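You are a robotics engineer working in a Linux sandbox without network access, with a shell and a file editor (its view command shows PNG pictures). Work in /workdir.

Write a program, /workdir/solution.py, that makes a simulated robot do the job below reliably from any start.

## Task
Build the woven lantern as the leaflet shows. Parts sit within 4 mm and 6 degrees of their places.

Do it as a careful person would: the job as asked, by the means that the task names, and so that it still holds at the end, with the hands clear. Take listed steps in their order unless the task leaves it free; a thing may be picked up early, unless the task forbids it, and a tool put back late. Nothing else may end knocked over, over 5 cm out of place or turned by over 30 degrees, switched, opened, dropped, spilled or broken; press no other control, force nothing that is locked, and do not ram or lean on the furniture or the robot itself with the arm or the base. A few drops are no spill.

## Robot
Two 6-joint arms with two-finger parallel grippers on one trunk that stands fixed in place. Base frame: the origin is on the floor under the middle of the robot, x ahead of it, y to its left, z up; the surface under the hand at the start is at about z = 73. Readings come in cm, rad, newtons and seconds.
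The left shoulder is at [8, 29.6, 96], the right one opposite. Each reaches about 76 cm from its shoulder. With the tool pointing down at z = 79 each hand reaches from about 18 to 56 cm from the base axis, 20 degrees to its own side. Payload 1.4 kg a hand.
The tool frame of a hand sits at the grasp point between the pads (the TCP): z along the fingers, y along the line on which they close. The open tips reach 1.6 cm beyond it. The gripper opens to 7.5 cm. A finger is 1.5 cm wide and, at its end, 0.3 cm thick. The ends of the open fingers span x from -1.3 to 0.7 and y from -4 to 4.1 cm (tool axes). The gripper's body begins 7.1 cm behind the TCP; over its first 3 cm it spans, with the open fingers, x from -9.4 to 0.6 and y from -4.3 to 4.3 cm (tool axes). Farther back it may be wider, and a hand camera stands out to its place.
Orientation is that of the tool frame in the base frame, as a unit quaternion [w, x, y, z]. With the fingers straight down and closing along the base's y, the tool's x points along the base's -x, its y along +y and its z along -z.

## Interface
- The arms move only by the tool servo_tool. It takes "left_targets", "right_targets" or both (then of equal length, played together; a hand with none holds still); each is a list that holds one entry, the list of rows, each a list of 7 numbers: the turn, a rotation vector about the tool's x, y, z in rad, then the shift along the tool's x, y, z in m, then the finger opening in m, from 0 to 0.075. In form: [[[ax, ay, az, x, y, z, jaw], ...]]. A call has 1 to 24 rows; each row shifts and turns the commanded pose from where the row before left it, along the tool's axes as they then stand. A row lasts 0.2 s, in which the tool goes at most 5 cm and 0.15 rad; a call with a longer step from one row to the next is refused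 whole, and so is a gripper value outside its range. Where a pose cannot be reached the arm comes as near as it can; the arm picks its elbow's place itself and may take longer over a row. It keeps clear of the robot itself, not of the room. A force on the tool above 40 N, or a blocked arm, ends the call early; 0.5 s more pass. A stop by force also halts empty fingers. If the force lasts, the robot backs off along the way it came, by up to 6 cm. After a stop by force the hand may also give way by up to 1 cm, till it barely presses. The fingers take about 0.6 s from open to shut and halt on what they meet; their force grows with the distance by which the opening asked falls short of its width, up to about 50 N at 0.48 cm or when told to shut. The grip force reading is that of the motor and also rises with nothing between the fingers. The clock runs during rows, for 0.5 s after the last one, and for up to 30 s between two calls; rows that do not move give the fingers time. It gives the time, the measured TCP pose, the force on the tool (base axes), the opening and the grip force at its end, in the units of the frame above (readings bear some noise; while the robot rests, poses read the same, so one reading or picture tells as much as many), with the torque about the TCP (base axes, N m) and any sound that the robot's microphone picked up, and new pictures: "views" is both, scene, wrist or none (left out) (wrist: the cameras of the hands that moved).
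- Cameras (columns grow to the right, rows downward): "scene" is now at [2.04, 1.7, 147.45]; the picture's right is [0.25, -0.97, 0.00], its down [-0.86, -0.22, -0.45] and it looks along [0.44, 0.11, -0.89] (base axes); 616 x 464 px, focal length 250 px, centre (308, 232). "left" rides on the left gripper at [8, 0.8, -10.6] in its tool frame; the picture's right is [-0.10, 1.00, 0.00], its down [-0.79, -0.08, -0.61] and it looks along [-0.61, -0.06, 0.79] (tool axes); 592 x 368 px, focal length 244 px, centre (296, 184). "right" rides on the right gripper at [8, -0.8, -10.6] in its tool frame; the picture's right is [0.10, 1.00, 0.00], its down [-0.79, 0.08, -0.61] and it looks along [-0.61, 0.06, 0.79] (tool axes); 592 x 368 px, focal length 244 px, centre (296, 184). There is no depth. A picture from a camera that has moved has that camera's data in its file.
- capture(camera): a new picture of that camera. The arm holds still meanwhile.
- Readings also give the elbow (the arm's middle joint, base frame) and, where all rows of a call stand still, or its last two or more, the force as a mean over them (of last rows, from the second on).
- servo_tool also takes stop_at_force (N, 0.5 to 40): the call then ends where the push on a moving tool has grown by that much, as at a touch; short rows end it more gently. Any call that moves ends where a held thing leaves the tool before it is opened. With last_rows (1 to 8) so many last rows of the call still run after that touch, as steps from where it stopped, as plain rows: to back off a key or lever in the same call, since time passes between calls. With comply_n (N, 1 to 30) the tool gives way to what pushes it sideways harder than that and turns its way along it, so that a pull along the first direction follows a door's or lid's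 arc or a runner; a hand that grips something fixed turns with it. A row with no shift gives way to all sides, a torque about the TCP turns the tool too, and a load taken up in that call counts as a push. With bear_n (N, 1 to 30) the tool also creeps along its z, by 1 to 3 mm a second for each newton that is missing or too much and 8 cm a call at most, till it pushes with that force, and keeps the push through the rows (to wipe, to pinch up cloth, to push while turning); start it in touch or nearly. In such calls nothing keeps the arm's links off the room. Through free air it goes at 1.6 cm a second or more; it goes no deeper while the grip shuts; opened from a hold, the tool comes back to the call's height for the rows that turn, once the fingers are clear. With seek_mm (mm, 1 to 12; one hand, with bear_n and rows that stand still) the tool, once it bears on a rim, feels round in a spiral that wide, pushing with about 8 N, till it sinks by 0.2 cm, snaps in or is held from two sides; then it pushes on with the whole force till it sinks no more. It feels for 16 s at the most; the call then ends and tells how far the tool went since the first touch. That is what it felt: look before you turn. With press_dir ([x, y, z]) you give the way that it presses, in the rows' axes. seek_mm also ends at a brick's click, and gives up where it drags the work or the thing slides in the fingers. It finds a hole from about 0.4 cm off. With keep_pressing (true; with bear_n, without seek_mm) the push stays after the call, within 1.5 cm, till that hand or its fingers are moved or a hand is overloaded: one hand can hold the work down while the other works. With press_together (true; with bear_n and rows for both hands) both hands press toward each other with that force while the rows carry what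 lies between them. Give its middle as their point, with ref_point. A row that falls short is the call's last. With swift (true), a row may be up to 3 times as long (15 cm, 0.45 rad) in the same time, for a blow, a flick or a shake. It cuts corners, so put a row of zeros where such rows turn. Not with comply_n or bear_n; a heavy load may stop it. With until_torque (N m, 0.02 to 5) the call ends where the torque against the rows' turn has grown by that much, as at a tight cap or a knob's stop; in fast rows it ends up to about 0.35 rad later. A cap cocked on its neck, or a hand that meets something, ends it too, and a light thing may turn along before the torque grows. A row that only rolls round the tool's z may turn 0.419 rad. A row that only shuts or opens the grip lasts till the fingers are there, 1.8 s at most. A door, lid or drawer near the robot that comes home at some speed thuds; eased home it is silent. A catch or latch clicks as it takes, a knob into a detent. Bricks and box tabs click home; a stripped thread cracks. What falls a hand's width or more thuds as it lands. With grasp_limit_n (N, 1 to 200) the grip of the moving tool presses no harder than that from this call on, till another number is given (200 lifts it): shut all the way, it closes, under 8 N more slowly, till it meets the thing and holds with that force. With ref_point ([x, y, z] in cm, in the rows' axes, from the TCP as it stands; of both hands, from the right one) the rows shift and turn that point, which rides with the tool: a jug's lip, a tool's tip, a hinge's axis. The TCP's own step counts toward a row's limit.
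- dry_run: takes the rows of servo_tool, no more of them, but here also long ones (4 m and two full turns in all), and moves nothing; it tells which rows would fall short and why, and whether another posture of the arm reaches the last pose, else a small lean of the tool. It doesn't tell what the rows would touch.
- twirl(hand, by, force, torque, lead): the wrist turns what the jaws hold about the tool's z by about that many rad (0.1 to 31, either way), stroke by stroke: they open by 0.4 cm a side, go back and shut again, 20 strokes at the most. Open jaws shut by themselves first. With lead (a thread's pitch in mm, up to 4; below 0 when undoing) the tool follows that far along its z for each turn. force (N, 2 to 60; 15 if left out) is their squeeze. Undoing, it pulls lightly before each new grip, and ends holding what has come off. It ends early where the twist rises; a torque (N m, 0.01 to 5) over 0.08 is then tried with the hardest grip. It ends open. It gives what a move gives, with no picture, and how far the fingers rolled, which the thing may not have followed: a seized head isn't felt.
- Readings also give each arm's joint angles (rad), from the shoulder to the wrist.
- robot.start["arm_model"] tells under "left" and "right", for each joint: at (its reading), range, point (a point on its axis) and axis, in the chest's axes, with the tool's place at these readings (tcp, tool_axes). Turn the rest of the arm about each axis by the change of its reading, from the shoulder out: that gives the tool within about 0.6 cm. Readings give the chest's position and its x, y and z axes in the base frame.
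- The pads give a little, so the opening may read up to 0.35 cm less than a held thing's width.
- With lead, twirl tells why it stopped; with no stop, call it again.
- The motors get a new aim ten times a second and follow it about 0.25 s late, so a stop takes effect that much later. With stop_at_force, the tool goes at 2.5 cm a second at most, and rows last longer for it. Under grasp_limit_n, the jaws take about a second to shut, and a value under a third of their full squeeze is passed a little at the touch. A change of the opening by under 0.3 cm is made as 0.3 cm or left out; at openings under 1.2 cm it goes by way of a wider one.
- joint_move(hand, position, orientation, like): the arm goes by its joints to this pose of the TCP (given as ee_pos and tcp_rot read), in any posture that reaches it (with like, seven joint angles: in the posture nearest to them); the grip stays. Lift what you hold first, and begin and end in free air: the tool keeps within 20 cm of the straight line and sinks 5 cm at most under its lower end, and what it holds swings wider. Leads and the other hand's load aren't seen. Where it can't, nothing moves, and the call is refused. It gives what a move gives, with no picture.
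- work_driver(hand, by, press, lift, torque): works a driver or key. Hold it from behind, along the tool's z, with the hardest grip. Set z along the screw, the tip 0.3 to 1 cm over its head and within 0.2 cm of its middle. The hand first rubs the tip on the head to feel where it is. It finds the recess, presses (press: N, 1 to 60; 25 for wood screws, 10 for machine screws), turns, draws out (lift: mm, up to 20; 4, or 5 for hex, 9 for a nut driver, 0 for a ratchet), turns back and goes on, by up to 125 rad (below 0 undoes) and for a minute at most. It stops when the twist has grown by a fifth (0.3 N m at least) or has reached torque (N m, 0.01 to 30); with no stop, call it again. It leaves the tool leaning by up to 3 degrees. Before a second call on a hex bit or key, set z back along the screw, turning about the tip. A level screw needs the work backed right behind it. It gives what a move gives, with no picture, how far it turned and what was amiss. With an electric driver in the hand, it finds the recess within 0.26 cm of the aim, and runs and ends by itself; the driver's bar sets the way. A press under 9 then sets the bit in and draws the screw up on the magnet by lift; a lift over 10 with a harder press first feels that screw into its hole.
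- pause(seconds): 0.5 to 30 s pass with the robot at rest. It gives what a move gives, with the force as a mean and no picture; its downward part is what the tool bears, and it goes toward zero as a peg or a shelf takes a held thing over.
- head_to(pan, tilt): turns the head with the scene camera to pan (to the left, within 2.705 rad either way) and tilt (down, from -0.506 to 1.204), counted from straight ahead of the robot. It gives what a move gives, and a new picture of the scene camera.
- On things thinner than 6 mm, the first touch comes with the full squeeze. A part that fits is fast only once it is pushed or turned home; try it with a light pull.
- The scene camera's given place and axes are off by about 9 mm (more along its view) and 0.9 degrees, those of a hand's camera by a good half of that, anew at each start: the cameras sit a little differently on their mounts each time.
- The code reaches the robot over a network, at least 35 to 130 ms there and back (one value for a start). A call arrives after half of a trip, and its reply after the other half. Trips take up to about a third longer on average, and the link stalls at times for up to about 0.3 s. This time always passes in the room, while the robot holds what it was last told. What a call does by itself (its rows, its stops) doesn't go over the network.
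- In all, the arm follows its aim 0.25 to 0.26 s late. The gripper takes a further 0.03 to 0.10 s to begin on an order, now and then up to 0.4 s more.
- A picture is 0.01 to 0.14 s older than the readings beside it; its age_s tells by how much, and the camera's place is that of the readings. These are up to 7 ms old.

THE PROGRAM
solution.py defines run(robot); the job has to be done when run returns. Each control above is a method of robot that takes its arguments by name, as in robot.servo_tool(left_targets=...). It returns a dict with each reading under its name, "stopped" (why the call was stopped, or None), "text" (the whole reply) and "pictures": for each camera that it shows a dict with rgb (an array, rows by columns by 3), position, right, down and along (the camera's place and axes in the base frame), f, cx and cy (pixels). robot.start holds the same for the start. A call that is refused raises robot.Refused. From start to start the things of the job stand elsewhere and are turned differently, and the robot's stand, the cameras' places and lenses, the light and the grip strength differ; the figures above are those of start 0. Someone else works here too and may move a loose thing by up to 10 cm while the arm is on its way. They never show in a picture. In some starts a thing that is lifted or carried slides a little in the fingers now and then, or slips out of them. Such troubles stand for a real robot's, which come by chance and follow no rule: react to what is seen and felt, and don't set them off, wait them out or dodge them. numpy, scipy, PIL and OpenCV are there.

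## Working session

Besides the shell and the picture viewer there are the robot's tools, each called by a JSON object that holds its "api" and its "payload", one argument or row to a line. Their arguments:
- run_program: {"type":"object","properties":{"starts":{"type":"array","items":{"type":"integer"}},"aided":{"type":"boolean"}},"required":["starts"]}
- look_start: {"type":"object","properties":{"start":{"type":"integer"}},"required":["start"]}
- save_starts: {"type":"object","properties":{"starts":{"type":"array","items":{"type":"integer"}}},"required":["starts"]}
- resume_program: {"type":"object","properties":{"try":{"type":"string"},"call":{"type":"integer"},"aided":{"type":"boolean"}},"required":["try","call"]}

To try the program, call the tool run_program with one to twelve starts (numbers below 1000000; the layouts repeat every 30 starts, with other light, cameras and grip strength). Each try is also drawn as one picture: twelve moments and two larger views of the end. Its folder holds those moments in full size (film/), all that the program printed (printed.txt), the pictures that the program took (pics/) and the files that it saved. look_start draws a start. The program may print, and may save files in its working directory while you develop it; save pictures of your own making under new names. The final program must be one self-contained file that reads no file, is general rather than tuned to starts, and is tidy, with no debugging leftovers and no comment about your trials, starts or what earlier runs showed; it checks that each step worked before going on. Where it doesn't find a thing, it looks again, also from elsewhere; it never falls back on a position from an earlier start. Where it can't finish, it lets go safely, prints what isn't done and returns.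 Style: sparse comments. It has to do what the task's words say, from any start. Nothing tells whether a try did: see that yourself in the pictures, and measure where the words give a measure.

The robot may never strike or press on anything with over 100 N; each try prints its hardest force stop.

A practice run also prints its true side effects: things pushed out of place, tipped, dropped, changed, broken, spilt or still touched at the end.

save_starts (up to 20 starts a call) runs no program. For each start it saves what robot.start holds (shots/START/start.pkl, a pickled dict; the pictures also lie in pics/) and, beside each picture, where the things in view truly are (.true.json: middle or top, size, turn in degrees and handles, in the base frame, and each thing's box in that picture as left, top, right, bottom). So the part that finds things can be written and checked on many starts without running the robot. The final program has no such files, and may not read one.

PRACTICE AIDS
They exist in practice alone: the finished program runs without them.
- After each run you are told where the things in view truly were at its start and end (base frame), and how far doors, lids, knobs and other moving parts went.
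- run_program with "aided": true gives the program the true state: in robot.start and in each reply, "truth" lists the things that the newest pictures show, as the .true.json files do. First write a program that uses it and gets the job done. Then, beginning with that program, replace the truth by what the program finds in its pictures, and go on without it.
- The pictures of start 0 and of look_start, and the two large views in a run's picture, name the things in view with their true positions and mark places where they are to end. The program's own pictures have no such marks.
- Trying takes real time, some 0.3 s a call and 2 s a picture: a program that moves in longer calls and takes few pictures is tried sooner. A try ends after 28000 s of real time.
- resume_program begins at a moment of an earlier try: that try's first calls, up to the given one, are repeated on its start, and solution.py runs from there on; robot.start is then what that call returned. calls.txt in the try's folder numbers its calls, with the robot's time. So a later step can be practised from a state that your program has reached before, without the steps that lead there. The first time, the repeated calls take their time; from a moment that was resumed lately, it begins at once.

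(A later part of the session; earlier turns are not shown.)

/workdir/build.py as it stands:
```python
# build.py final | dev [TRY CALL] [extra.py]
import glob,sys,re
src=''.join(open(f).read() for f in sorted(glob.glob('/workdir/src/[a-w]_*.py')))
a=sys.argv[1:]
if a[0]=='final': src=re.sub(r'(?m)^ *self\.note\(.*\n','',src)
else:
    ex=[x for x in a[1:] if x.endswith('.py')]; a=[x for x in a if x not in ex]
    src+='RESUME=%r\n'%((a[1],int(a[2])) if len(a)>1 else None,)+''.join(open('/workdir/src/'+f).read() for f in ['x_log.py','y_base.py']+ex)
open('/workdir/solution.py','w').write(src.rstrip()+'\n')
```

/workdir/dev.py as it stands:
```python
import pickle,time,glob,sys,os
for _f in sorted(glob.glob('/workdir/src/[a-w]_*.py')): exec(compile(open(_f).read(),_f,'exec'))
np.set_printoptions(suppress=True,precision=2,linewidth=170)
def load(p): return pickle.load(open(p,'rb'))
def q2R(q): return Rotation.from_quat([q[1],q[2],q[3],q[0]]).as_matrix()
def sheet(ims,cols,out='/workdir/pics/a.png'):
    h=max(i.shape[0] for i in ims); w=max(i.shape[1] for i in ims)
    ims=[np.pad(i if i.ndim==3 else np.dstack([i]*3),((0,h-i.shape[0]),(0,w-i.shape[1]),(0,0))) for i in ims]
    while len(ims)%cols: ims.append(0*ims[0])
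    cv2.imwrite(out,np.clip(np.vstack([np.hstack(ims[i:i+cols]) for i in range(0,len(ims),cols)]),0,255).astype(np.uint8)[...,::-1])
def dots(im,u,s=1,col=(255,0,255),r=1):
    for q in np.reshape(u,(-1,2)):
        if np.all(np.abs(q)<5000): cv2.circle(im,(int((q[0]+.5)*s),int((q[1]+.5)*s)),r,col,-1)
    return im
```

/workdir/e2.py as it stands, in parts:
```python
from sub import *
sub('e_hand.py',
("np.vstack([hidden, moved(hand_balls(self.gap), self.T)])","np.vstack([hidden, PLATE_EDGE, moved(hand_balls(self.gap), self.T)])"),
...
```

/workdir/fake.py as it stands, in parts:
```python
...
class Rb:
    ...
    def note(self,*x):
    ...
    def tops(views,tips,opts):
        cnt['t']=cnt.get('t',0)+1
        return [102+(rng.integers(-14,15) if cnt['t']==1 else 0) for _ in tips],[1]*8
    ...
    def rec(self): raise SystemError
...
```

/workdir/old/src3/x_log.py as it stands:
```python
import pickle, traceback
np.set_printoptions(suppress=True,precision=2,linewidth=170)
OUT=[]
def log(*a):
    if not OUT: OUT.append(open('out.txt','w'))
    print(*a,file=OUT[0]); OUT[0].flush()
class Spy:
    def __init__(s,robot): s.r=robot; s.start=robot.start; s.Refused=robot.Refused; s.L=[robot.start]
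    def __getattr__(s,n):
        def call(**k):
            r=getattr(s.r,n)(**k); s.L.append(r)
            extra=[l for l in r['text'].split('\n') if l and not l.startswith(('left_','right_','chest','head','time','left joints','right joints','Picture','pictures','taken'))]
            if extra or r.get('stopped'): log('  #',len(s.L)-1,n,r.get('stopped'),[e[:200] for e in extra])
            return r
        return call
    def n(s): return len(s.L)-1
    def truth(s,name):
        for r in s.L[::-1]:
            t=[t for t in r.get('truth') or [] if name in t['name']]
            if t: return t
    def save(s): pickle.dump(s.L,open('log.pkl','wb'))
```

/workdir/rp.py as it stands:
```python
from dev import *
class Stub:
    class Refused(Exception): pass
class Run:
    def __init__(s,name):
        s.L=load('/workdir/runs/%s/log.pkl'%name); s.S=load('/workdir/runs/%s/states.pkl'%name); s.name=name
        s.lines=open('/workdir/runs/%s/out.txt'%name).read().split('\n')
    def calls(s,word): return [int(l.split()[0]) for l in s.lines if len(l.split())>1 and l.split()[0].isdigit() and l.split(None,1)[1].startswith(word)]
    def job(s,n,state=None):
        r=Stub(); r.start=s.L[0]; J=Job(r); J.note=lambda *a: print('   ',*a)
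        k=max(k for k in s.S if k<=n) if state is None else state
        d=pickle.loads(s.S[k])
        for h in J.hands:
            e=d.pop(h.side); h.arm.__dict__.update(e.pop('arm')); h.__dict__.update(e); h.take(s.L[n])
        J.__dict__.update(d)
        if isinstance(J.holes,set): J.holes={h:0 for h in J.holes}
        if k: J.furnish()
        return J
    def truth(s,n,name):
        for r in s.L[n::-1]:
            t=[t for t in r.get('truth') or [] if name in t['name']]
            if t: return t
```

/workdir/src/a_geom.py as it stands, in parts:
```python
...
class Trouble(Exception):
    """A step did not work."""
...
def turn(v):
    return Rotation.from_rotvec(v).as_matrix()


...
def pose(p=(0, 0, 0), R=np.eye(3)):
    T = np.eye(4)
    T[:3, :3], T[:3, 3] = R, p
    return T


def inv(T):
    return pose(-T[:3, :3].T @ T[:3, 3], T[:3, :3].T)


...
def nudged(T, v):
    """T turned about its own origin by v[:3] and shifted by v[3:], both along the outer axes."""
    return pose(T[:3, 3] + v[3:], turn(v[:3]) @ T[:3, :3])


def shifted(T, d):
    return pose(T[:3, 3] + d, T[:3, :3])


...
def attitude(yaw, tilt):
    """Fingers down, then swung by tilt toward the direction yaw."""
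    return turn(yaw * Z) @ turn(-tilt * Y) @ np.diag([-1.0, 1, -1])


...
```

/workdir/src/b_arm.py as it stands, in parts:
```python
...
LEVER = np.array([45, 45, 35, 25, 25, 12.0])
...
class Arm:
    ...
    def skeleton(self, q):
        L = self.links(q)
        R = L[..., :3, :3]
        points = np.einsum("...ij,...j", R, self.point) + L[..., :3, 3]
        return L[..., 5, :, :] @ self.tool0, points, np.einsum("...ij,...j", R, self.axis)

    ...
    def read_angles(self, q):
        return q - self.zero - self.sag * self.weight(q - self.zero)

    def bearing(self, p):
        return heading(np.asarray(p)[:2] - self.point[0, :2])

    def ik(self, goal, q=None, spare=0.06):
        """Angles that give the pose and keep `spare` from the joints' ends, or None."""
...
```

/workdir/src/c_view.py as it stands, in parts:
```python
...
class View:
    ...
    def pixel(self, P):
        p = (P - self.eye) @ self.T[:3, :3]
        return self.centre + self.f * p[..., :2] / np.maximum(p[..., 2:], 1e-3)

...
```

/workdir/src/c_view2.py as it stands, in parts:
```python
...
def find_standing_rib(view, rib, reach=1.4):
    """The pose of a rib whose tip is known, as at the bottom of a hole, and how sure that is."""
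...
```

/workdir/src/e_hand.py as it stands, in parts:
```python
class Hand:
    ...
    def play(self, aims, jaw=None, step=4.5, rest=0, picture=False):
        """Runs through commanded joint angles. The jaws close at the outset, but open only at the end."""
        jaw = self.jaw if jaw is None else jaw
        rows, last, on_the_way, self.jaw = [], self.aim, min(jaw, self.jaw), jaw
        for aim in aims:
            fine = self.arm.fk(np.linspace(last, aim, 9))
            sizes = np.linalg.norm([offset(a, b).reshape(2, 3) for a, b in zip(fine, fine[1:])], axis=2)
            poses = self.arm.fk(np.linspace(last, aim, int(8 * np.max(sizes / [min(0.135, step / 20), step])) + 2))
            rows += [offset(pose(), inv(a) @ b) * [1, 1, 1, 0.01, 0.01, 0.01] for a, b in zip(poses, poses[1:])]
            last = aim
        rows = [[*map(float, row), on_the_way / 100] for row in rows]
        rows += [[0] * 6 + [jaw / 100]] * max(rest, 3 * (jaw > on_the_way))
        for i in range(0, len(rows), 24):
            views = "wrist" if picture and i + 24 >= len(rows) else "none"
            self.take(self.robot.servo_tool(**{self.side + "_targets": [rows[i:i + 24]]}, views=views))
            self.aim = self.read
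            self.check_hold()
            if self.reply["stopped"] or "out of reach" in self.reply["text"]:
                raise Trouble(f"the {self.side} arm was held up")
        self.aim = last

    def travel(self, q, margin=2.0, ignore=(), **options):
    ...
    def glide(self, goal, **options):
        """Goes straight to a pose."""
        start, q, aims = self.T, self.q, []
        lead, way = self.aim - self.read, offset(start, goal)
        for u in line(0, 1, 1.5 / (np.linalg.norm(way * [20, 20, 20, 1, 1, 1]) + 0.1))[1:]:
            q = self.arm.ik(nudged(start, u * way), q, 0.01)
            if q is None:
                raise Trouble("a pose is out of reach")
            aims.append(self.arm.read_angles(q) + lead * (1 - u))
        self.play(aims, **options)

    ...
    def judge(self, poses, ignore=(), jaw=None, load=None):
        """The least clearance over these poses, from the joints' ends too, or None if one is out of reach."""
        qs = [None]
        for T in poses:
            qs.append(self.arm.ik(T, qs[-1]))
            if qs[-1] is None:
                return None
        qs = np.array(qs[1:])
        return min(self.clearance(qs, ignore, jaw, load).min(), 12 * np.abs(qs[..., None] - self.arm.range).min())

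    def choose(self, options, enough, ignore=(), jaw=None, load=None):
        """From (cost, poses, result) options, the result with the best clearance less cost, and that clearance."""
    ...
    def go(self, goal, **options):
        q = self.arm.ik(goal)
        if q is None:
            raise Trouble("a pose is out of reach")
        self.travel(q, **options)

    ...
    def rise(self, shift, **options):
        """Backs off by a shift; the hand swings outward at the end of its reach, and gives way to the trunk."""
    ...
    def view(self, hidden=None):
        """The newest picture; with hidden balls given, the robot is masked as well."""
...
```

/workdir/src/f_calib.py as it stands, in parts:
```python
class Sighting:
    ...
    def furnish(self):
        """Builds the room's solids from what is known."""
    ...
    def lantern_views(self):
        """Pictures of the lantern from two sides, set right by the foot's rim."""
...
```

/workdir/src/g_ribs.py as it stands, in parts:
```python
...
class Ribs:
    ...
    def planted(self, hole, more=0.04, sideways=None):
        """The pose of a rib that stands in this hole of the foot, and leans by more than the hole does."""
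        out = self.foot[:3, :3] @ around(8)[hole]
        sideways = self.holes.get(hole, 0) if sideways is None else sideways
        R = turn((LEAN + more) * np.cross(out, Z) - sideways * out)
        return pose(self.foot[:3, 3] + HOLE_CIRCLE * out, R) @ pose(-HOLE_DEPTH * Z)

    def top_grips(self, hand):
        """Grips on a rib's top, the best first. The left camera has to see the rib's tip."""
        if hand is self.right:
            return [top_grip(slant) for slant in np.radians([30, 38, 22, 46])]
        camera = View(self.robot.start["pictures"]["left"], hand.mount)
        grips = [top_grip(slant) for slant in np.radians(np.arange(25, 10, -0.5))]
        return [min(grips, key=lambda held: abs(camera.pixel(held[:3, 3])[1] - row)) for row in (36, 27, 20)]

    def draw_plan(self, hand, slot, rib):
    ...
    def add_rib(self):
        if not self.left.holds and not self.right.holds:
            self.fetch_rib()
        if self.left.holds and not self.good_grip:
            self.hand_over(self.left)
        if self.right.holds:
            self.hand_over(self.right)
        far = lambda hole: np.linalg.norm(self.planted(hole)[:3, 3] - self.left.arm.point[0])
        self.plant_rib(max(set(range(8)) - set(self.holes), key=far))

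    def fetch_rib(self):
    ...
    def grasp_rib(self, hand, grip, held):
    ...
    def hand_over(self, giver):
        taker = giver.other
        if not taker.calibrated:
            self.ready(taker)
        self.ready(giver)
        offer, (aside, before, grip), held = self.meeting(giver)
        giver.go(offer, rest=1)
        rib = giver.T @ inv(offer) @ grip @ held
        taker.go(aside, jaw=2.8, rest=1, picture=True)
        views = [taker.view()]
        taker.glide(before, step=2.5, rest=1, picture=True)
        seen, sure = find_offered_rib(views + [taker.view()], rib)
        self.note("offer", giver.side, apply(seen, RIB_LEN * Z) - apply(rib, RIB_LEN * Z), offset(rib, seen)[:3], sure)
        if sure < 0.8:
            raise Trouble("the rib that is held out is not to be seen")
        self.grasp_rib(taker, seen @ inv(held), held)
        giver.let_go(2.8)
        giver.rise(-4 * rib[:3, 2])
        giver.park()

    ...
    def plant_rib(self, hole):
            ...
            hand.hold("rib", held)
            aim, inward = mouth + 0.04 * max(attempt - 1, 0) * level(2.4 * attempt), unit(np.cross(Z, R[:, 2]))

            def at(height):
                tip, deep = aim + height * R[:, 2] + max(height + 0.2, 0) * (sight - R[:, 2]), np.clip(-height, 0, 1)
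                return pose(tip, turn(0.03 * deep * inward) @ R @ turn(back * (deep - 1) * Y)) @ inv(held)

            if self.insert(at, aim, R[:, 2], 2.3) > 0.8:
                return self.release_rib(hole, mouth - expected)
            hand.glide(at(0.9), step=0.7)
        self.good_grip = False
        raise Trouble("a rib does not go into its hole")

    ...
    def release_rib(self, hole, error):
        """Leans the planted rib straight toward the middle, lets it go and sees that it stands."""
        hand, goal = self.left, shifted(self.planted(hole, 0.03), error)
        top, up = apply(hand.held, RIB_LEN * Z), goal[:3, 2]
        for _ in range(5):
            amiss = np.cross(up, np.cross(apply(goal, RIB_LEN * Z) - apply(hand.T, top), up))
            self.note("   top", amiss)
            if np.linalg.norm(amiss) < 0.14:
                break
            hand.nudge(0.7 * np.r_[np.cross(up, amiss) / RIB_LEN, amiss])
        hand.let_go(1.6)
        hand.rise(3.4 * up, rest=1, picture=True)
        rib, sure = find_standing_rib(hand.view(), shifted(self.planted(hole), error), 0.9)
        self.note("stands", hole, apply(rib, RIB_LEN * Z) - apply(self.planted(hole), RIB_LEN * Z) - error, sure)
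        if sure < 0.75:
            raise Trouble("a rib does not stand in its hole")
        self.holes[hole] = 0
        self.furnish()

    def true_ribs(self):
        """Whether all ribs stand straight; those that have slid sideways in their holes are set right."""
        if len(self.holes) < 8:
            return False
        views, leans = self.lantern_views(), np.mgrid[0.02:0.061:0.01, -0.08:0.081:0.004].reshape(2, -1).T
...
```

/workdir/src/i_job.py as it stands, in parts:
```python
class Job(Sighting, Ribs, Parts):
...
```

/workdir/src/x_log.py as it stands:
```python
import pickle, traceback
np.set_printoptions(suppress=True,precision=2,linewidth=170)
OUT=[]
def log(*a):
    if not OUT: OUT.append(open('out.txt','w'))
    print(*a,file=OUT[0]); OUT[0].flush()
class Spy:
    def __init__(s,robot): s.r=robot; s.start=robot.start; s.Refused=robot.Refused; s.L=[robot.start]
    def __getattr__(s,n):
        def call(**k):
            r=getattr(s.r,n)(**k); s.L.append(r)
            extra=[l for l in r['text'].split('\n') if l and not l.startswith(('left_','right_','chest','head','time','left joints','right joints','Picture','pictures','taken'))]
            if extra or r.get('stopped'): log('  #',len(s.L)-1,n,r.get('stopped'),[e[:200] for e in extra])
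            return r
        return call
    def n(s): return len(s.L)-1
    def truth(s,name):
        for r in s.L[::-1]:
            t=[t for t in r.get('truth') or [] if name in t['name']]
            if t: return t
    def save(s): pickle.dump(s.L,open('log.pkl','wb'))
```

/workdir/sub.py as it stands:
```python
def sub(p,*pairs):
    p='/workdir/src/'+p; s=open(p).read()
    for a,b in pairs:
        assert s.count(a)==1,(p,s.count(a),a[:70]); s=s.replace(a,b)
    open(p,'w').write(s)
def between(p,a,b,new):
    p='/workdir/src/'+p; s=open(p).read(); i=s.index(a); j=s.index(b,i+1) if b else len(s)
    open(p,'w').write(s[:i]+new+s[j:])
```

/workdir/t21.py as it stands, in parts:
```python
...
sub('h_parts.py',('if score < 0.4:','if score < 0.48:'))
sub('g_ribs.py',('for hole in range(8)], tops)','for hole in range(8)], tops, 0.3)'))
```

```bash
cd /workdir && sed -n '/^234 /,$p' runs/025_start53/out.txt | cut -c1-220 | head -70; cat fake.py; cat fakeall.sh
```

```text
234 stands 2 [ 0.11 -0.07  0.  ] 1.600476855945602
234 STEP add_rib
236 rack right 6 [ 0.09  0.21 18.1 ] 1.9857242779624302
242 offer right [-0.86  0.91 -0.44] [ 0.01 -0.    0.02] 1.460745974494937
248 over 4 0.55 [ 0.15 -0.33  0.  ] 1.0 [ 5.15  0.16 17.36] [-0.35  0.    0.11] 0.4
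250    in 0.67 0.84 [-0.11 -0.05  0.02] 1.3
251    in 0.32 0.55 [ 0.04 -0.09 -0.01] 1.2
252    in 0.07 0.3 [ 0.05 -0.04 -0.01] 0.5
253    in -0.18 0.18 [ 0.01 -0.02 -0.  ] 4.4
256 over 4 0.77 [ 0.18 -0.28  0.  ] 1.0 [ 4.6  -0.06 17.53] [-0.31  0.    0.11] 0.6
256 TROUBLE add_rib a pose is out of reach
261 survey {'crown': array([32.8, -8.8]), 'striped band': array([ 40.8, -40.8]), 'wide openwork band': array([55.2, 26.8]), 'narrow openwork band': array([55.6, 44.4]), 'red band': array([31.2, 14. ]), 'black band': arra
262 foot [ 0.    0.    0.    0.06  0.02 -0.33] 0.6205357142857143
263 over 4 0.72 [-0.07 -0.23 -0.  ] 1.0 [ 4.66  0.07 17.46] [-0.33 -0.01  0.06] 0.63
265    in 0.84 0.86 [-0.01  0.23 -0.  ] 0.6
266    in 0.49 0.52 [-0.07  0.16  0.01] 0.2
267    in 0.24 0.41 [ 0.08  0.02 -0.01] 0.7
268    in -0.01 0.23 [ 0.1  -0.05 -0.02] 0.2
269    in -0.26 0.03 [ 0.13 -0.02 -0.02] 0.5
270    in -0.51 -0.43 [ 0.06 -0.04 -0.01] -0.4
271    in -0.76 -0.72 [ 0.03 -0.07 -0.  ] -0.5
272    in -1.01 -0.84 [ 0.1   0.02 -0.02] 1.4
273    in -1.26 -1.26 [ 0.06 -0.08 -0.01] 3.7
274    top [ 0.3  -0.03 -0.06]
275    top [ 0.32 -0.07 -0.07]
276    top [ 0.29 -0.25 -0.06]
277    top [ 0.34 -0.07 -0.07]
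278    top [ 0.46 -0.26 -0.09]
  # 281 servo_tool None ['left hand out of reach, approached as far as the arm can: row 2 (row 2: joint 4 at its end (1 is at the shoulder); short by 0.6 cm and 0.0 rad)']
281 TROUBLE add_rib the left arm was held up
281 TROUBLE add_rib a pose is out of reach
281 TROUBLE add_rib a pose is out of reach
281 TROUBLE add_rib a pose is out of reach
281 TROUBLE add_rib a pose is out of reach
# kinematic dry run of the whole job on true layouts
import sys
from dev import *
import dev
A=load('lays.pkl'); G=dev.__dict__
LEAF=load('leaf.pkl')
class Rb:
    Refused=KeyError
def trial(s,verbose=False,edit=None):
    rb=Rb(); rb.start=load(f'shots/{s}/start.pkl'); a=A[s]; ev=[]; worst=[9]
    def note(self,*x):
        if verbose: print(*x)
        if x[0]=='TROUBLE': ev.append('!%s'%x[2])
        if x[0]=='set down': ev.append('ferry-%s-%s(%d,%d)'%(x[1][0],x[2][:4],*x[3][:2]))
        if x[0]=='push' and x[4]<0.6: ev.append('P%s%.1f'%(x[1][:2],x[4]))
        if x[0]=='straighten': ev.append('S%.1f'%x[2])
        if x[0]=='leans' and np.any(np.abs(x[1])>0.01): ev.append('L%d'%np.sum(np.abs(x[1])>0.166))
        if x[0]=='offer': ev.append('H')
        if x[0]=='slide': ev.append('%.1f'%x[2])
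        if x[0]=='over' and x[2]<0.5: ev.append('tight%.1f'%x[2])
        if x[0]=='pick' and (abs(x[6]-20)>15): ev.append('%s:t%d'%(x[2][:4],x[6]))
    Job.note=note
    def play(self,aims,jaw=None,**k):
        if jaw is not None: self.jaw=jaw; self.gap={0:.6*(not k.get('margin',0) and not len(aims)),3.2:2.5}.get(jaw,jaw)
        if len(aims): self.read=self.aim=np.array(aims[-1])
    Hand.play=play; Hand.view=lambda s,h=None:None
    G['find_part']=lambda v,sh,T,r:(T,1); G['find_held_part']=lambda v,sh,T:(T,1); G['find_standing_rib']=lambda v,T,r=0:(T,2)
    G['find_held_rib']=lambda v,t,h:(h,1); G['find_hole']=lambda v,h:(h,1); G['find_offered_rib']=lambda v,T:(T,2); G['fit_outline']=lambda v,T,*x:(T,0,1)
    rng=np.random.default_rng(s); cnt={}
    def anchor(views,foot,sc):
        if 'v' not in cnt:
            cnt['v']=1; d=[v-foot[:3,3] for v in views]; ev.append('V(%s)'%','.join('%d/%d/%d'%(np.degrees(heading(-x)),np.degrees(np.arccos(unit(x)[2])),np.linalg.norm(x)) for x in d))
        return foot,1
    G['anchor']=anchor; Hand.view=lambda s,h=None:(s.T@s.mount)[:3,3]
    def stacked(views,shape,seat,others):
        k=round(seat[2,3]); cnt[k]=cnt.get(k,0)+1
        return (0.35*level(rng.uniform(0,7)) if cnt[k]<4 else np.zeros(3)),1
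    G['find_stacked_part']=stacked
    def tops(views,tips,opts):
        cnt['t']=cnt.get('t',0)+1
        return [102+(rng.integers(-14,15) if cnt['t']==1 else 0) for _ in tips],[1]*8
    G['find_rib_tops']=tops
    def cal(self,hand,marks,doubt):
        n=0
        for T,_,views in marks:
            for v in views: n+=not self.look_at(hand,T[:3,3],*v)
        if n: ev.append('nolook%d'%n)
        hand.calibrated=True; return [m[0] for m in marks]
    Job.calibrate_hand=cal
    def bear(self):
        for h in self.hands: h.park()
        self.foot=pose([*a['foot']['centre'][:2],75],turn(np.radians(a['foot']['yaw'])*Z)); self.rack=pose([*a['ribs'].mean(0),RACK_TOP]); self.leaflet=LEAF[s]
        self.at={n:pose([*(a[n]['centre'][:2] if n in a else (26,68)),73]) for n in list(SHAPES)[1:]}
        if edit: edit(self)
        self.furnish()
        self.calibrate_hand(self.left,[(self.foot,0,((0, 0, 17), (0.7, 0.35, 14), (0, 0.6, 16), (-0.7, 0.35, 14))),(self.rack,0,((0, 0.3, 20), (0.5, 0.6, 19)))],0)
    Job.get_bearings=bear
    def rec(self): raise SystemError
    Job.recover=rec
    t=time.time(); J=Job(rb)
    try: J.build()
    except SystemError: ev.append('FAIL holes=%d placed=%d'%(len(J.holes),len(J.placed)))
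    out=' '.join(ev)
    for k in range(8,1,-1): out=out.replace('H '*k,'H%d '%k)
    print(s,out,'%ds'%(time.time()-t),flush=True); return J
if __name__=='__main__':
    for s in sys.argv[1:]: trial(int(s.strip('v')),'v' in s)
export OMP_NUM_THREADS=1 OPENBLAS_NUM_THREADS=1
echo "$@" | tr ' ' '\n' | xargs -P2 -n1 python3 fake.py 2>&1 | sort -n > /tmp/all.txt
```

```bash
cd /workdir && for r in 024_start5 025_start31 025_start53; do echo $r; grep -E "^[0-9]+ (over|offer|rack)" runs/$r/out.txt | cut -c1-120; done; python3 - <<'E'
from rp import *
R=Run('025_start53'); J=R.job(248); a=J.left.arm
print(a.range, a.point, a.zero)
for e in (0,.05,.1,.24,.4,.5,.6,.7):
    q=J.left.q.copy(); q[2]=e; T,P,A=a.skeleton(q); print(e,np.linalg.norm(P[3]-P[1]))
for n in (248,253,256,263,273,278,281): print(n,R.job(n).left.read)
print([np.degrees(np.arcsin(-h[0,2])) for h in J.top_grips(J.left)])
E
```

```text
024_start5
40 rack left 3 [-0.1   0.01 18.1 ] 1.643812909047996
45 over 0 6.99 [-0.09  0.1   0.  ] 1.0 [ 5.42 -0.01 16.41] [-0.5  0.  -0.7] 0.91
66 rack left 2 [ 0.13  0.23 18.1 ] 1.6075801030560006
71 over 7 0.84 [-0.1   0.11  0.  ] 1.0 [ 5.33  0.01 16.31] [-0.52 -0.   -0.81] 0.99
90 rack left 7 [-0.    0.35 18.1 ] 1.863599100989751
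94 over 1 0.73 [-0.03  0.2   0.  ] 1.0 [ 5.25  0.   16.26] [-0.74  0.01 -0.82] 0.93
115 rack left 1 [ 0.14  0.07 18.1 ] 1.929438954884847
120 over 6 0.74 [ 0.11 -0.04  0.  ] 1.0 [ 5.38  0.02 16.38] [-0.52 -0.01 -0.73] 0.99
143 rack left 6 [ 0.11  0.24 18.1 ] 1.845312608875198
149 over 2 0.71 [-0.14  0.2   0.  ] 1.0 [ 5.37 -0.01 16.2 ] [-0.54 -0.01 -0.91] 0.96
166 rack left 0 [ 0.3  -0.24 18.1 ] 1.9654409576685659
171 over 5 0.58 [ 0.01 -0.06  0.  ] 1.0 [ 5.83  0.06 16.14] [-0.51  0.   -0.81] 0.82
189 rack left 5 [ 0.27  0.17 18.1 ] 1.9662980268961698
196 over 3 0.64 [0.03 0.19 0.  ] 1.0 [ 5.97 -0.06 15.93] [-0.56  0.02 -0.94] 0.66
221 rack right 4 [-0.11 -0.17 18.1 ] 1.9889704538107955
227 offer right [-1.2   1.19 -0.32] [0.   0.   0.05] 1.6412598950926416
233 over 4 0.47 [ 0.03 -0.13  0.  ] 1.0 [ 5.37  0.01 16.71] [-0.42 -0.03 -0.44] 0.67
241 over 4 0.59 [-0.   -0.17  0.  ] 1.0 [ 5.42  0.03 16.67] [-0.43 -0.04 -0.45] 0.66
025_start31
31 rack left 3 [-0.27  0.03 18.1 ] 1.602146126413933
36 over 7 6.63 [0.1  0.19 0.  ] 1.0 [ 5.36 -0.01 16.04] [-0.71 -0.01 -1.01] 0.8
53 rack left 2 [-0.13  0.14 18.1 ] 1.910869782541333
60 over 0 0.84 [0.13 0.06 0.  ] 1.0 [ 5.36 -0.01 16.14] [-0.67 -0.01 -0.93] 0.97
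77 rack left 7 [-0.32  0.14 18.09] 1.9114727733847623
82 over 6 0.84 [ 0.16 -0.12  0.  ] 1.0 [ 6.36 -0.03 15.97] [-0.59 -0.   -0.75] 0.86
102 rack right 0 [-0.06 -0.16 18.1 ] 1.9951191521552882
108 offer right [-0.48  0.8  -0.25] [0.   0.   0.01] 1.5802504971750913
117 over 1 0.73 [0.09 0.18 0.  ] 0.75 [ 5.28  0.01 16.69] [-0.36  0.   -0.51] 0.88
136 rack right 1 [-0.04 -0.16 18.1 ] 1.7434361989714542
143 offer right [-0.36  0.9  -0.29] [-0.    0.    0.01] 1.616582495965193
149 over 5 0.62 [-0.02 -0.19  0.  ] 1.0 [ 5.44 -0.01 16.9 ] [-0.39 -0.02 -0.24] 0.76
167 rack right 4 [-0.03 -0.   18.1 ] 2.0
174 offer right [-0.64  1.   -0.19] [0.   0.   0.01] 1.587286797886184
181 over 2 0.52 [0.06 0.1  0.  ] 1.0 [ 5.35 -0.01 16.88] [-0.31 -0.04 -0.31] 0.91
199 rack right 5 [ 0.04 -0.08 18.1 ] 1.9961741740486962
206 offer right [-0.45  1.   -0.27] [0.01 0.   0.01] 1.3856231759145974
212 over 4 0.55 [ 0.06 -0.12  0.  ] 1.0 [ 5.59 -0.02 17.01] [-0.32  0.02 -0.1 ] 0.57
231 rack right 6 [-0.07 -0.11 18.1 ] 1.9435402240026067
239 offer right [-0.37  0.8  -0.25] [0.   0.   0.01] 1.4797633440055145
246 over 3 0.36 [ 0.06 -0.06  0.  ] 1.0 [ 5.15  0.02 16.84] [-0.3  -0.02 -0.42] 0.41
025_start53
36 rack right 0 [-0.05  0.09 18.1 ] 1.9476507192771326
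42 offer right [-0.59  0.6  -0.56] [-0.01  0.    0.01] 1.7516065782657855
49 over 7 5.6 [ 0.16  0.18 -0.  ] 1.0 [ 4.62 -0.01 17.31] [-0.24  0.01 -0.12] 0.82
59 over 7 5.05 [ 0.33  0.24 -0.  ] 1.0 [ 4.62 -0.   17.33] [-0.24  0.01 -0.11] 0.59
77 rack right 1 [ 0.03  0.09 18.1 ] 1.9859688619075282
85 offer right [-0.61  0.6  -0.56] [0.01 0.   0.02] 1.6321424374030886
91 over 0 0.82 [ 0.12  0.16 -0.  ] 1.0 [ 4.89  0.   17.24] [-0.32  0.01 -0.09] 0.91
110 rack right 2 [ 0.1   0.12 18.1 ] 1.9925639236168176
117 offer right [-0.79  0.6  -0.64] [-0.01  0.    0.01] 1.413218169555813
124 over 6 0.75 [ 0.3  -0.25 -0.  ] 1.0 [ 4.44 -0.01 17.38] [-0.26  0.   -0.1 ] 0.98
144 rack right 3 [ 0.04  0.12 18.1 ] 1.9885438650860134
150 offer right [-0.86  0.9  -0.6 ] [-0.    0.    0.02] 1.320602590584414
156 over 1 0.63 [ 0.11  0.25 -0.  ] 1.0 [ 4.63 -0.03 17.57] [-0.31  0.05  0.16] 0.85
175 rack right 4 [-0.06 -0.07 18.1 ] 1.9929610693298512
182 offer right [-0.67  0.5  -0.66] [-0.01  0.    0.02] 1.607149419235685
188 over 5 0.57 [ 0.26 -0.09  0.  ] 1.0 [ 4.69  0.   17.28] [-0.34  0.03 -0.11] 0.67
206 rack right 5 [ 0.15  0.07 18.1 ] 2.0
212 offer right [-0.79  0.7  -0.59] [ 0.01 -0.    0.03] 1.383957917251814
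219 over 2 0.52 [ 0.17  0.09 -0.  ] 1.0 [ 4.89 -0.01 17.08] [-0.39  0.06 -0.23] 0.73
236 rack right 6 [ 0.09  0.21 18.1 ] 1.9857242779624302
242 offer right [-0.86  0.91 -0.44] [ 0.01 -0.    0.02] 1.460745974494937
248 over 4 0.55 [ 0.15 -0.33  0.  ] 1.0 [ 5.15  0.16 17.36] [-0.35  0.    0.11] 0.4
256 over 4 0.77 [ 0.18 -0.28  0.  ] 1.0 [ 4.6  -0.06 17.53] [-0.31  0.    0.11] 0.6
263 over 4 0.72 [-0.07 -0.23 -0.  ] 1.0 [ 4.66  0.07 17.46] [-0.33 -0.01  0.06] 0.63
[[-2.58  3.02]
 [-1.54  2.06]
 [ 0.03  3.05]
 [-1.54  1.54]
 [ 0.03  3.11]
 [-2.06  2.06]] [[  6.    30.01  91.91]
 [  7.43  28.61  96.  ]
 [ 13.18  23.01 121.15]
 [ 31.14   5.52 123.95]
 [ 34.     2.74 116.57]
 [ 31.16   5.47 113.02]] [-0.   -0.   -0.   -0.03 -0.   -0.01]
0 51.25248435738724
0.05 51.391130639260076
0.1 51.49767607404675
0.24 51.62473624562003
0.4 51.46050688568058
0.5 51.19063910735955
0.6 50.79288996077396
0.7 50.268255237975644
248 [ 0.4   0.9   0.69  1.44  1.28 -0.4 ]
253 [ 0.42  0.82  0.84  1.3   1.34 -0.39]
256 [ 0.46  0.93  0.59  1.46  1.48 -0.22]
263 [ 0.46  0.81  0.82  1.33  1.5  -0.21]
273 [ 0.44  1.07  0.45  1.52  1.41 -0.21]
278 [ 0.44  1.02  0.54  1.47  1.41 -0.21]
281 [ 0.44  1.06  0.47  1.55  1.41 -0.21]
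[np.float64(16.0), np.float64(18.5), np.float64(20.5)]
```

```bash
cd /workdir && python3 - <<'E'
from sub import *
sub('e_hand.py',
("""        for aim in aims:
            fine =""","""        for aim in aims:
            aim = np.clip(aim, *(self.arm.range + [0.01, -0.01]).T)
            fine ="""),
("""            if self.reply["stopped"] or "out of reach" in self.reply["text"]:
                raise Trouble(f"the {self.side} arm was held up")
        self.aim = last
""","""            short = "out of reach" in self.reply["text"]
            if self.reply["stopped"] or short and np.abs((last - self.read) * LEVER).max() > 2:
                raise Trouble(f"the {self.side} arm was held up")
            self.aim = self.read if short else last
"""),
("""            q = self.arm.ik(nudged(start, u * way), q, 0.01)
            if q is None:
                raise Trouble("a pose is out of reach")
            aims.append(self.arm.read_angles(q) + lead * (1 - u))
""","""            reached = self.arm.ik(nudged(start, u * way), q, -0.01)
            if reached is not None:
                q = reached
                aims.append(self.arm.read_angles(q) + lead * (1 - u))
        if reached is None:
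            raise Trouble("a pose is out of reach")
"""),
("12 * np.abs(qs[..., None] - self.arm.range).min())","12 * np.abs((qs - self.arm.zero)[..., None] - self.arm.range).min())"),
)
sub('g_ribs.py',
('''        """Grips on a rib's top, the best first. The left camera has to see the rib's tip."""''',
 '''        """Grips on a rib's top, the best first. The left hand has to see the rib's tip and reach the next hole."""'''),
("""        return [min(grips, key=lambda held: abs(camera.pixel(held[:3, 3])[1] - row)) for row in (36, 27, 20)]
""","""        grips = [min(grips, key=lambda held: abs(camera.pixel(held[:3, 3])[1] - row)) for row in (36, 27, 20)]
        seat = self.planted(self.next_hole()) @ pose(Z, turn(hand.arm.bearing(self.foot[:3, 3]) * Z))
        return [held for held in grips if hand.arm.ik(seat @ inv(held), spare=0.18) is not None] or grips[-1:]

    def next_hole(self):
        far = lambda hole: np.linalg.norm(self.planted(hole)[:3, 3] - self.left.arm.point[0])
        return max(set(range(8)) - set(self.holes), key=far)
"""),
("""        far = lambda hole: np.linalg.norm(self.planted(hole)[:3, 3] - self.left.arm.point[0])
        self.plant_rib(max(set(range(8)) - set(self.holes), key=far))
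""","""        self.plant_rib(self.next_hole())
"""),
("self.grasp_rib(taker, seen @ inv(held), held)","self.grasp_rib(taker, seen @ pose(-0.5 * Z) @ inv(held), held)"),
("""                return self.release_rib(hole, mouth - expected)
""","""                self.release_rib(hole, mouth - expected)
                return self.check_rib(hole, mouth - expected)
"""),
('''        """Leans the planted rib straight toward the middle, lets it go and sees that it stands."""''','''        """Leans the planted rib straight toward the middle and lets it go."""'''),
("""        hand.rise(3.4 * up, rest=1, picture=True)
        rib, sure = find_standing_rib(hand.view(), shifted(self.planted(hole), error), 0.9)
""","""        self.holes[hole] = 0
        self.furnish()
        hand.rise(3.4 * up, rest=1, picture=True)

    def check_rib(self, hole, error):
        rib, sure = find_standing_rib(self.left.view(), shifted(self.planted(hole), error), 0.9)
"""),
("""        if sure < 0.75:
            raise Trouble("a rib does not stand in its hole")
        self.holes[hole] = 0
        self.furnish()
""","""        if sure < 0.75:
            self.count_ribs()

    def count_ribs(self):
        pass
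"""),
)
E
cat > src/z_apex.py <<'E'
def apex(self):
    hand=self.left; b=hand.arm.bearing(self.foot[:3,3]); opts=[]
    for z,yaw,tilt in itertools.product((105,107),np.arange(-2.25,2.3,.25),(-0.35,-0.5)):
        R=attitude(b+yaw,tilt); T=pose(self.foot[:3,3]*[1,1,0]+z*Z-R@hand.mount[:3,3],R)
        opts.append((0.1*abs(yaw)+0.02*(z-104),[T],T))
    T,room=hand.choose(opts,1.8,jaw=7.5)
    if room>1.2: hand.go(T,margin=1.5,jaw=7.5,rest=1,picture=True)
    self.note('apex',room)
_ring=Job.add_ring
def add_ring(self,name):
    if name in('black band','crown'): apex(self)
    return _ring(self,name)
Job.add_ring=add_ring
_rib=Job.add_rib
def add_rib(self):
    _rib(self)
    if len(self.holes) in (3,6): apex(self); self.lantern_views()
Job.add_rib=add_rib
_tr=Job.true_ribs
def true_ribs(self):
    apex(self); _tr(self); return len(self.holes)==8
Job.true_ribs=true_ribs
E
python3 - <<'E'
import re
s=open('/workdir/fake.py').read()
s=s.replace("def tops(views,tips,opts):","def tops(views,tips,opts,h):")
s=s.replace("    def rec(self): raise SystemError","    Job.see_load=lambda s,h:None; Job.candle_stands=lambda s:True\n    def rec(self): raise SystemError")
open('/workdir/fake.py','w').write(s)
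E
bash fakeall.sh 23 18 9 2; cat /tmp/all.txt
```

```text
2 H3 tight0.4 V(31/32/36,-60/32/36) L6 S0.5 S0.5 S0.5 S0.5 S0.5 S0.5 9.2 7.0 stri:t39 4.8 3.0 red :t0 1.4 0.0 63s
9 H5 tight0.5 H2 tight0.3 V(12/32/37,-79/32/37) L5 S0.4 S0.7 S0.6 S0.4 S0.4 blac:t-37 5.0 7.2 ferry-r-stri(24,-25) 5.2 3.4 red :t0 1.6 0.0 87s
18 H5 V(25/32/36,-65/32/36) L6 S0.7 S0.6 S0.4 S0.5 S0.3 S0.3 9.2 7.4 stri:t48 5.0 3.4 1.4 0.0 67s
23 H8 V(18/32/37,-73/32/37) L5 S0.6 S0.5 S0.7 S0.0 S0.4 9.4 7.4 ferry-r-stri(24,-19) 5.4 3.2 1.4 0.0 88s
```

```bash
cd /workdir
python3 build.py dev z_apex.py && python3 -c "import ast;ast.parse(open('solution.py').read())"
```

```text
(no output)
```

{"api": "run_program", "payload": {
  "starts": [48,39],
  "aided": true
}}

```text
start 48: the program ran to its end; ended at 1005 s after 494 calls; force stops 0; side effects: none; picture: runs/026_start48/film.png
truly, at the start (base frame, cm): drilled lantern foot middle [51.5, 15.6, 74.5], turned 2.0 degrees; battery candle middle [29.5, -4.9, 76.3], turned -62.0 degrees; cane rib middle [45.5, -1.7, 82.5], turned 90.0 degrees; cane rib middle [45.5, -5.9, 82.5], turned 90.0 degrees; cane rib middle [45.5, -10.1, 82.5], turned 90.0 degrees; cane rib middle [45.5, -14.3, 82.5], turned 90.0 degrees; cane rib middle [50.5, -1.7, 82.5], turned 90.0 degrees; cane rib middle [50.5, -5.9, 82.5], turned 90.0 degrees; cane rib middle [50.5, -10.1, 82.5], turned 90.0 degrees; cane rib middle [50.5, -14.3, 82.5], turned 90.0 degrees; black lantern band middle [33.5, 58.1, 74.5], turned 99.0 degrees; wide openwork band middle [51.9, 38.6, 74.5], turned -103.0 degrees; striped lantern band middle [40.3, -29.5, 74.5], turned -30.0 degrees; narrow openwork band middle [53.7, 55.3, 74.5], turned -106.0 degrees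; red lantern band middle [30.6, 35.0, 74.5], turned -89.0 degrees; black lantern crown middle [34.1, 16.6, 74.3], turned -86.0 degrees
truly, at the end (base frame, cm): drilled lantern foot middle [51.5, 15.6, 74.5], turned 2.0 degrees; battery candle middle [51.6, 15.6, 78.5], turned -24.0 degrees; cane rib middle [56.0, 16.0, 82.5], turned 81.0 degrees; cane rib middle [51.3, 11.0, 82.5], turned -99.0 degrees; cane rib middle [54.7, 12.1, 82.5], turned -88.0 degrees; cane rib middle [48.1, 18.6, 82.5], turned -77.0 degrees; cane rib middle [51.2, 20.1, 82.5], turned -122.0 degrees; black lantern band middle [51.7, 15.7, 76.6], turned 10.0 degrees; wide openwork band middle [51.6, 15.5, 79.5], turned -136.0 degrees; striped lantern band middle [51.6, 15.4, 82.4], turned 46.0 degrees; narrow openwork band middle [51.6, 15.4, 85.3], turned -149.0 degrees; red lantern band middle [51.6, 15.6, 88.2], turned -130.0 degrees; black lantern crown middle [51.6, 15.4, 91.0], turned -86.0 degrees; cream inner hoop middle [31.8, -59.5, 73.7], turned -90.0 degrees
The lantern is built.

start 39: the program ran to its end; ended at 1117 s after 564 calls; force stops 0; side effects: none; picture: runs/026_start39/film.png
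truly, at the start (base frame, cm): drilled lantern foot middle [40.4, 9.0, 74.5], turned 146.0 degrees; battery candle middle [56.8, 7.9, 76.3], turned 154.0 degrees; cane rib middle [45.5, -6.7, 82.5], turned 90.0 degrees; cane rib middle [45.5, -10.9, 82.5], turned 90.0 degrees; cane rib middle [45.5, -15.1, 82.5], turned 90.0 degrees; cane rib middle [45.5, -19.3, 82.5], turned 90.0 degrees; cane rib middle [50.5, -6.7, 82.5], turned 90.0 degrees; cane rib middle [50.5, -10.9, 82.5], turned 90.0 degrees; cane rib middle [50.5, -15.1, 82.5], turned 90.0 degrees; cane rib middle [50.5, -19.3, 82.5], turned 90.0 degrees; black lantern band middle [34.3, 49.8, 74.5], turned 80.0 degrees; wide openwork band middle [47.2, 31.4, 74.5], turned -15.0 degrees; striped lantern band middle [37.1, -35.2, 74.5], turned 8.0 degrees; narrow openwork band middle [57.5, 49.2, 74.5], turned -149.0 degrees; red lantern band middle [29.0, 30.9, 74.5], turned -161.0 degrees; black lantern crown middle [30.8, -12.4, 74.3], turned 168.0 degrees
truly, at the end (base frame, cm): drilled lantern foot middle [40.5, 9.0, 74.5], turned 146.0 degrees; battery candle middle [40.5, 9.0, 78.5], turned 146.0 degrees; cane rib middle [41.6, 4.6, 82.5], turned -136.0 degrees; cane rib middle [44.9, 10.2, 82.5], turned -139.0 degrees; cane rib middle [39.6, 13.5, 82.5], turned -136.0 degrees; cane rib middle [38.0, 5.2, 82.5], turned 179.0 degrees; black lantern band middle [40.6, 8.9, 76.6], turned 12.0 degrees; wide openwork band middle [40.6, 8.8, 79.5], turned -51.0 degrees; striped lantern band middle [40.6, 9.0, 82.4], turned 28.0 degrees; narrow openwork band middle [40.5, 8.9, 85.3], turned 157.0 degrees; red lantern band middle [40.5, 8.8, 88.2], turned -129.0 degrees; black lantern crown middle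 [40.5, 8.7, 91.0], turned -164.0 degrees; cream inner hoop middle [31.8, -64.5, 73.7], turned -90.0 degrees
The lantern is built.
```

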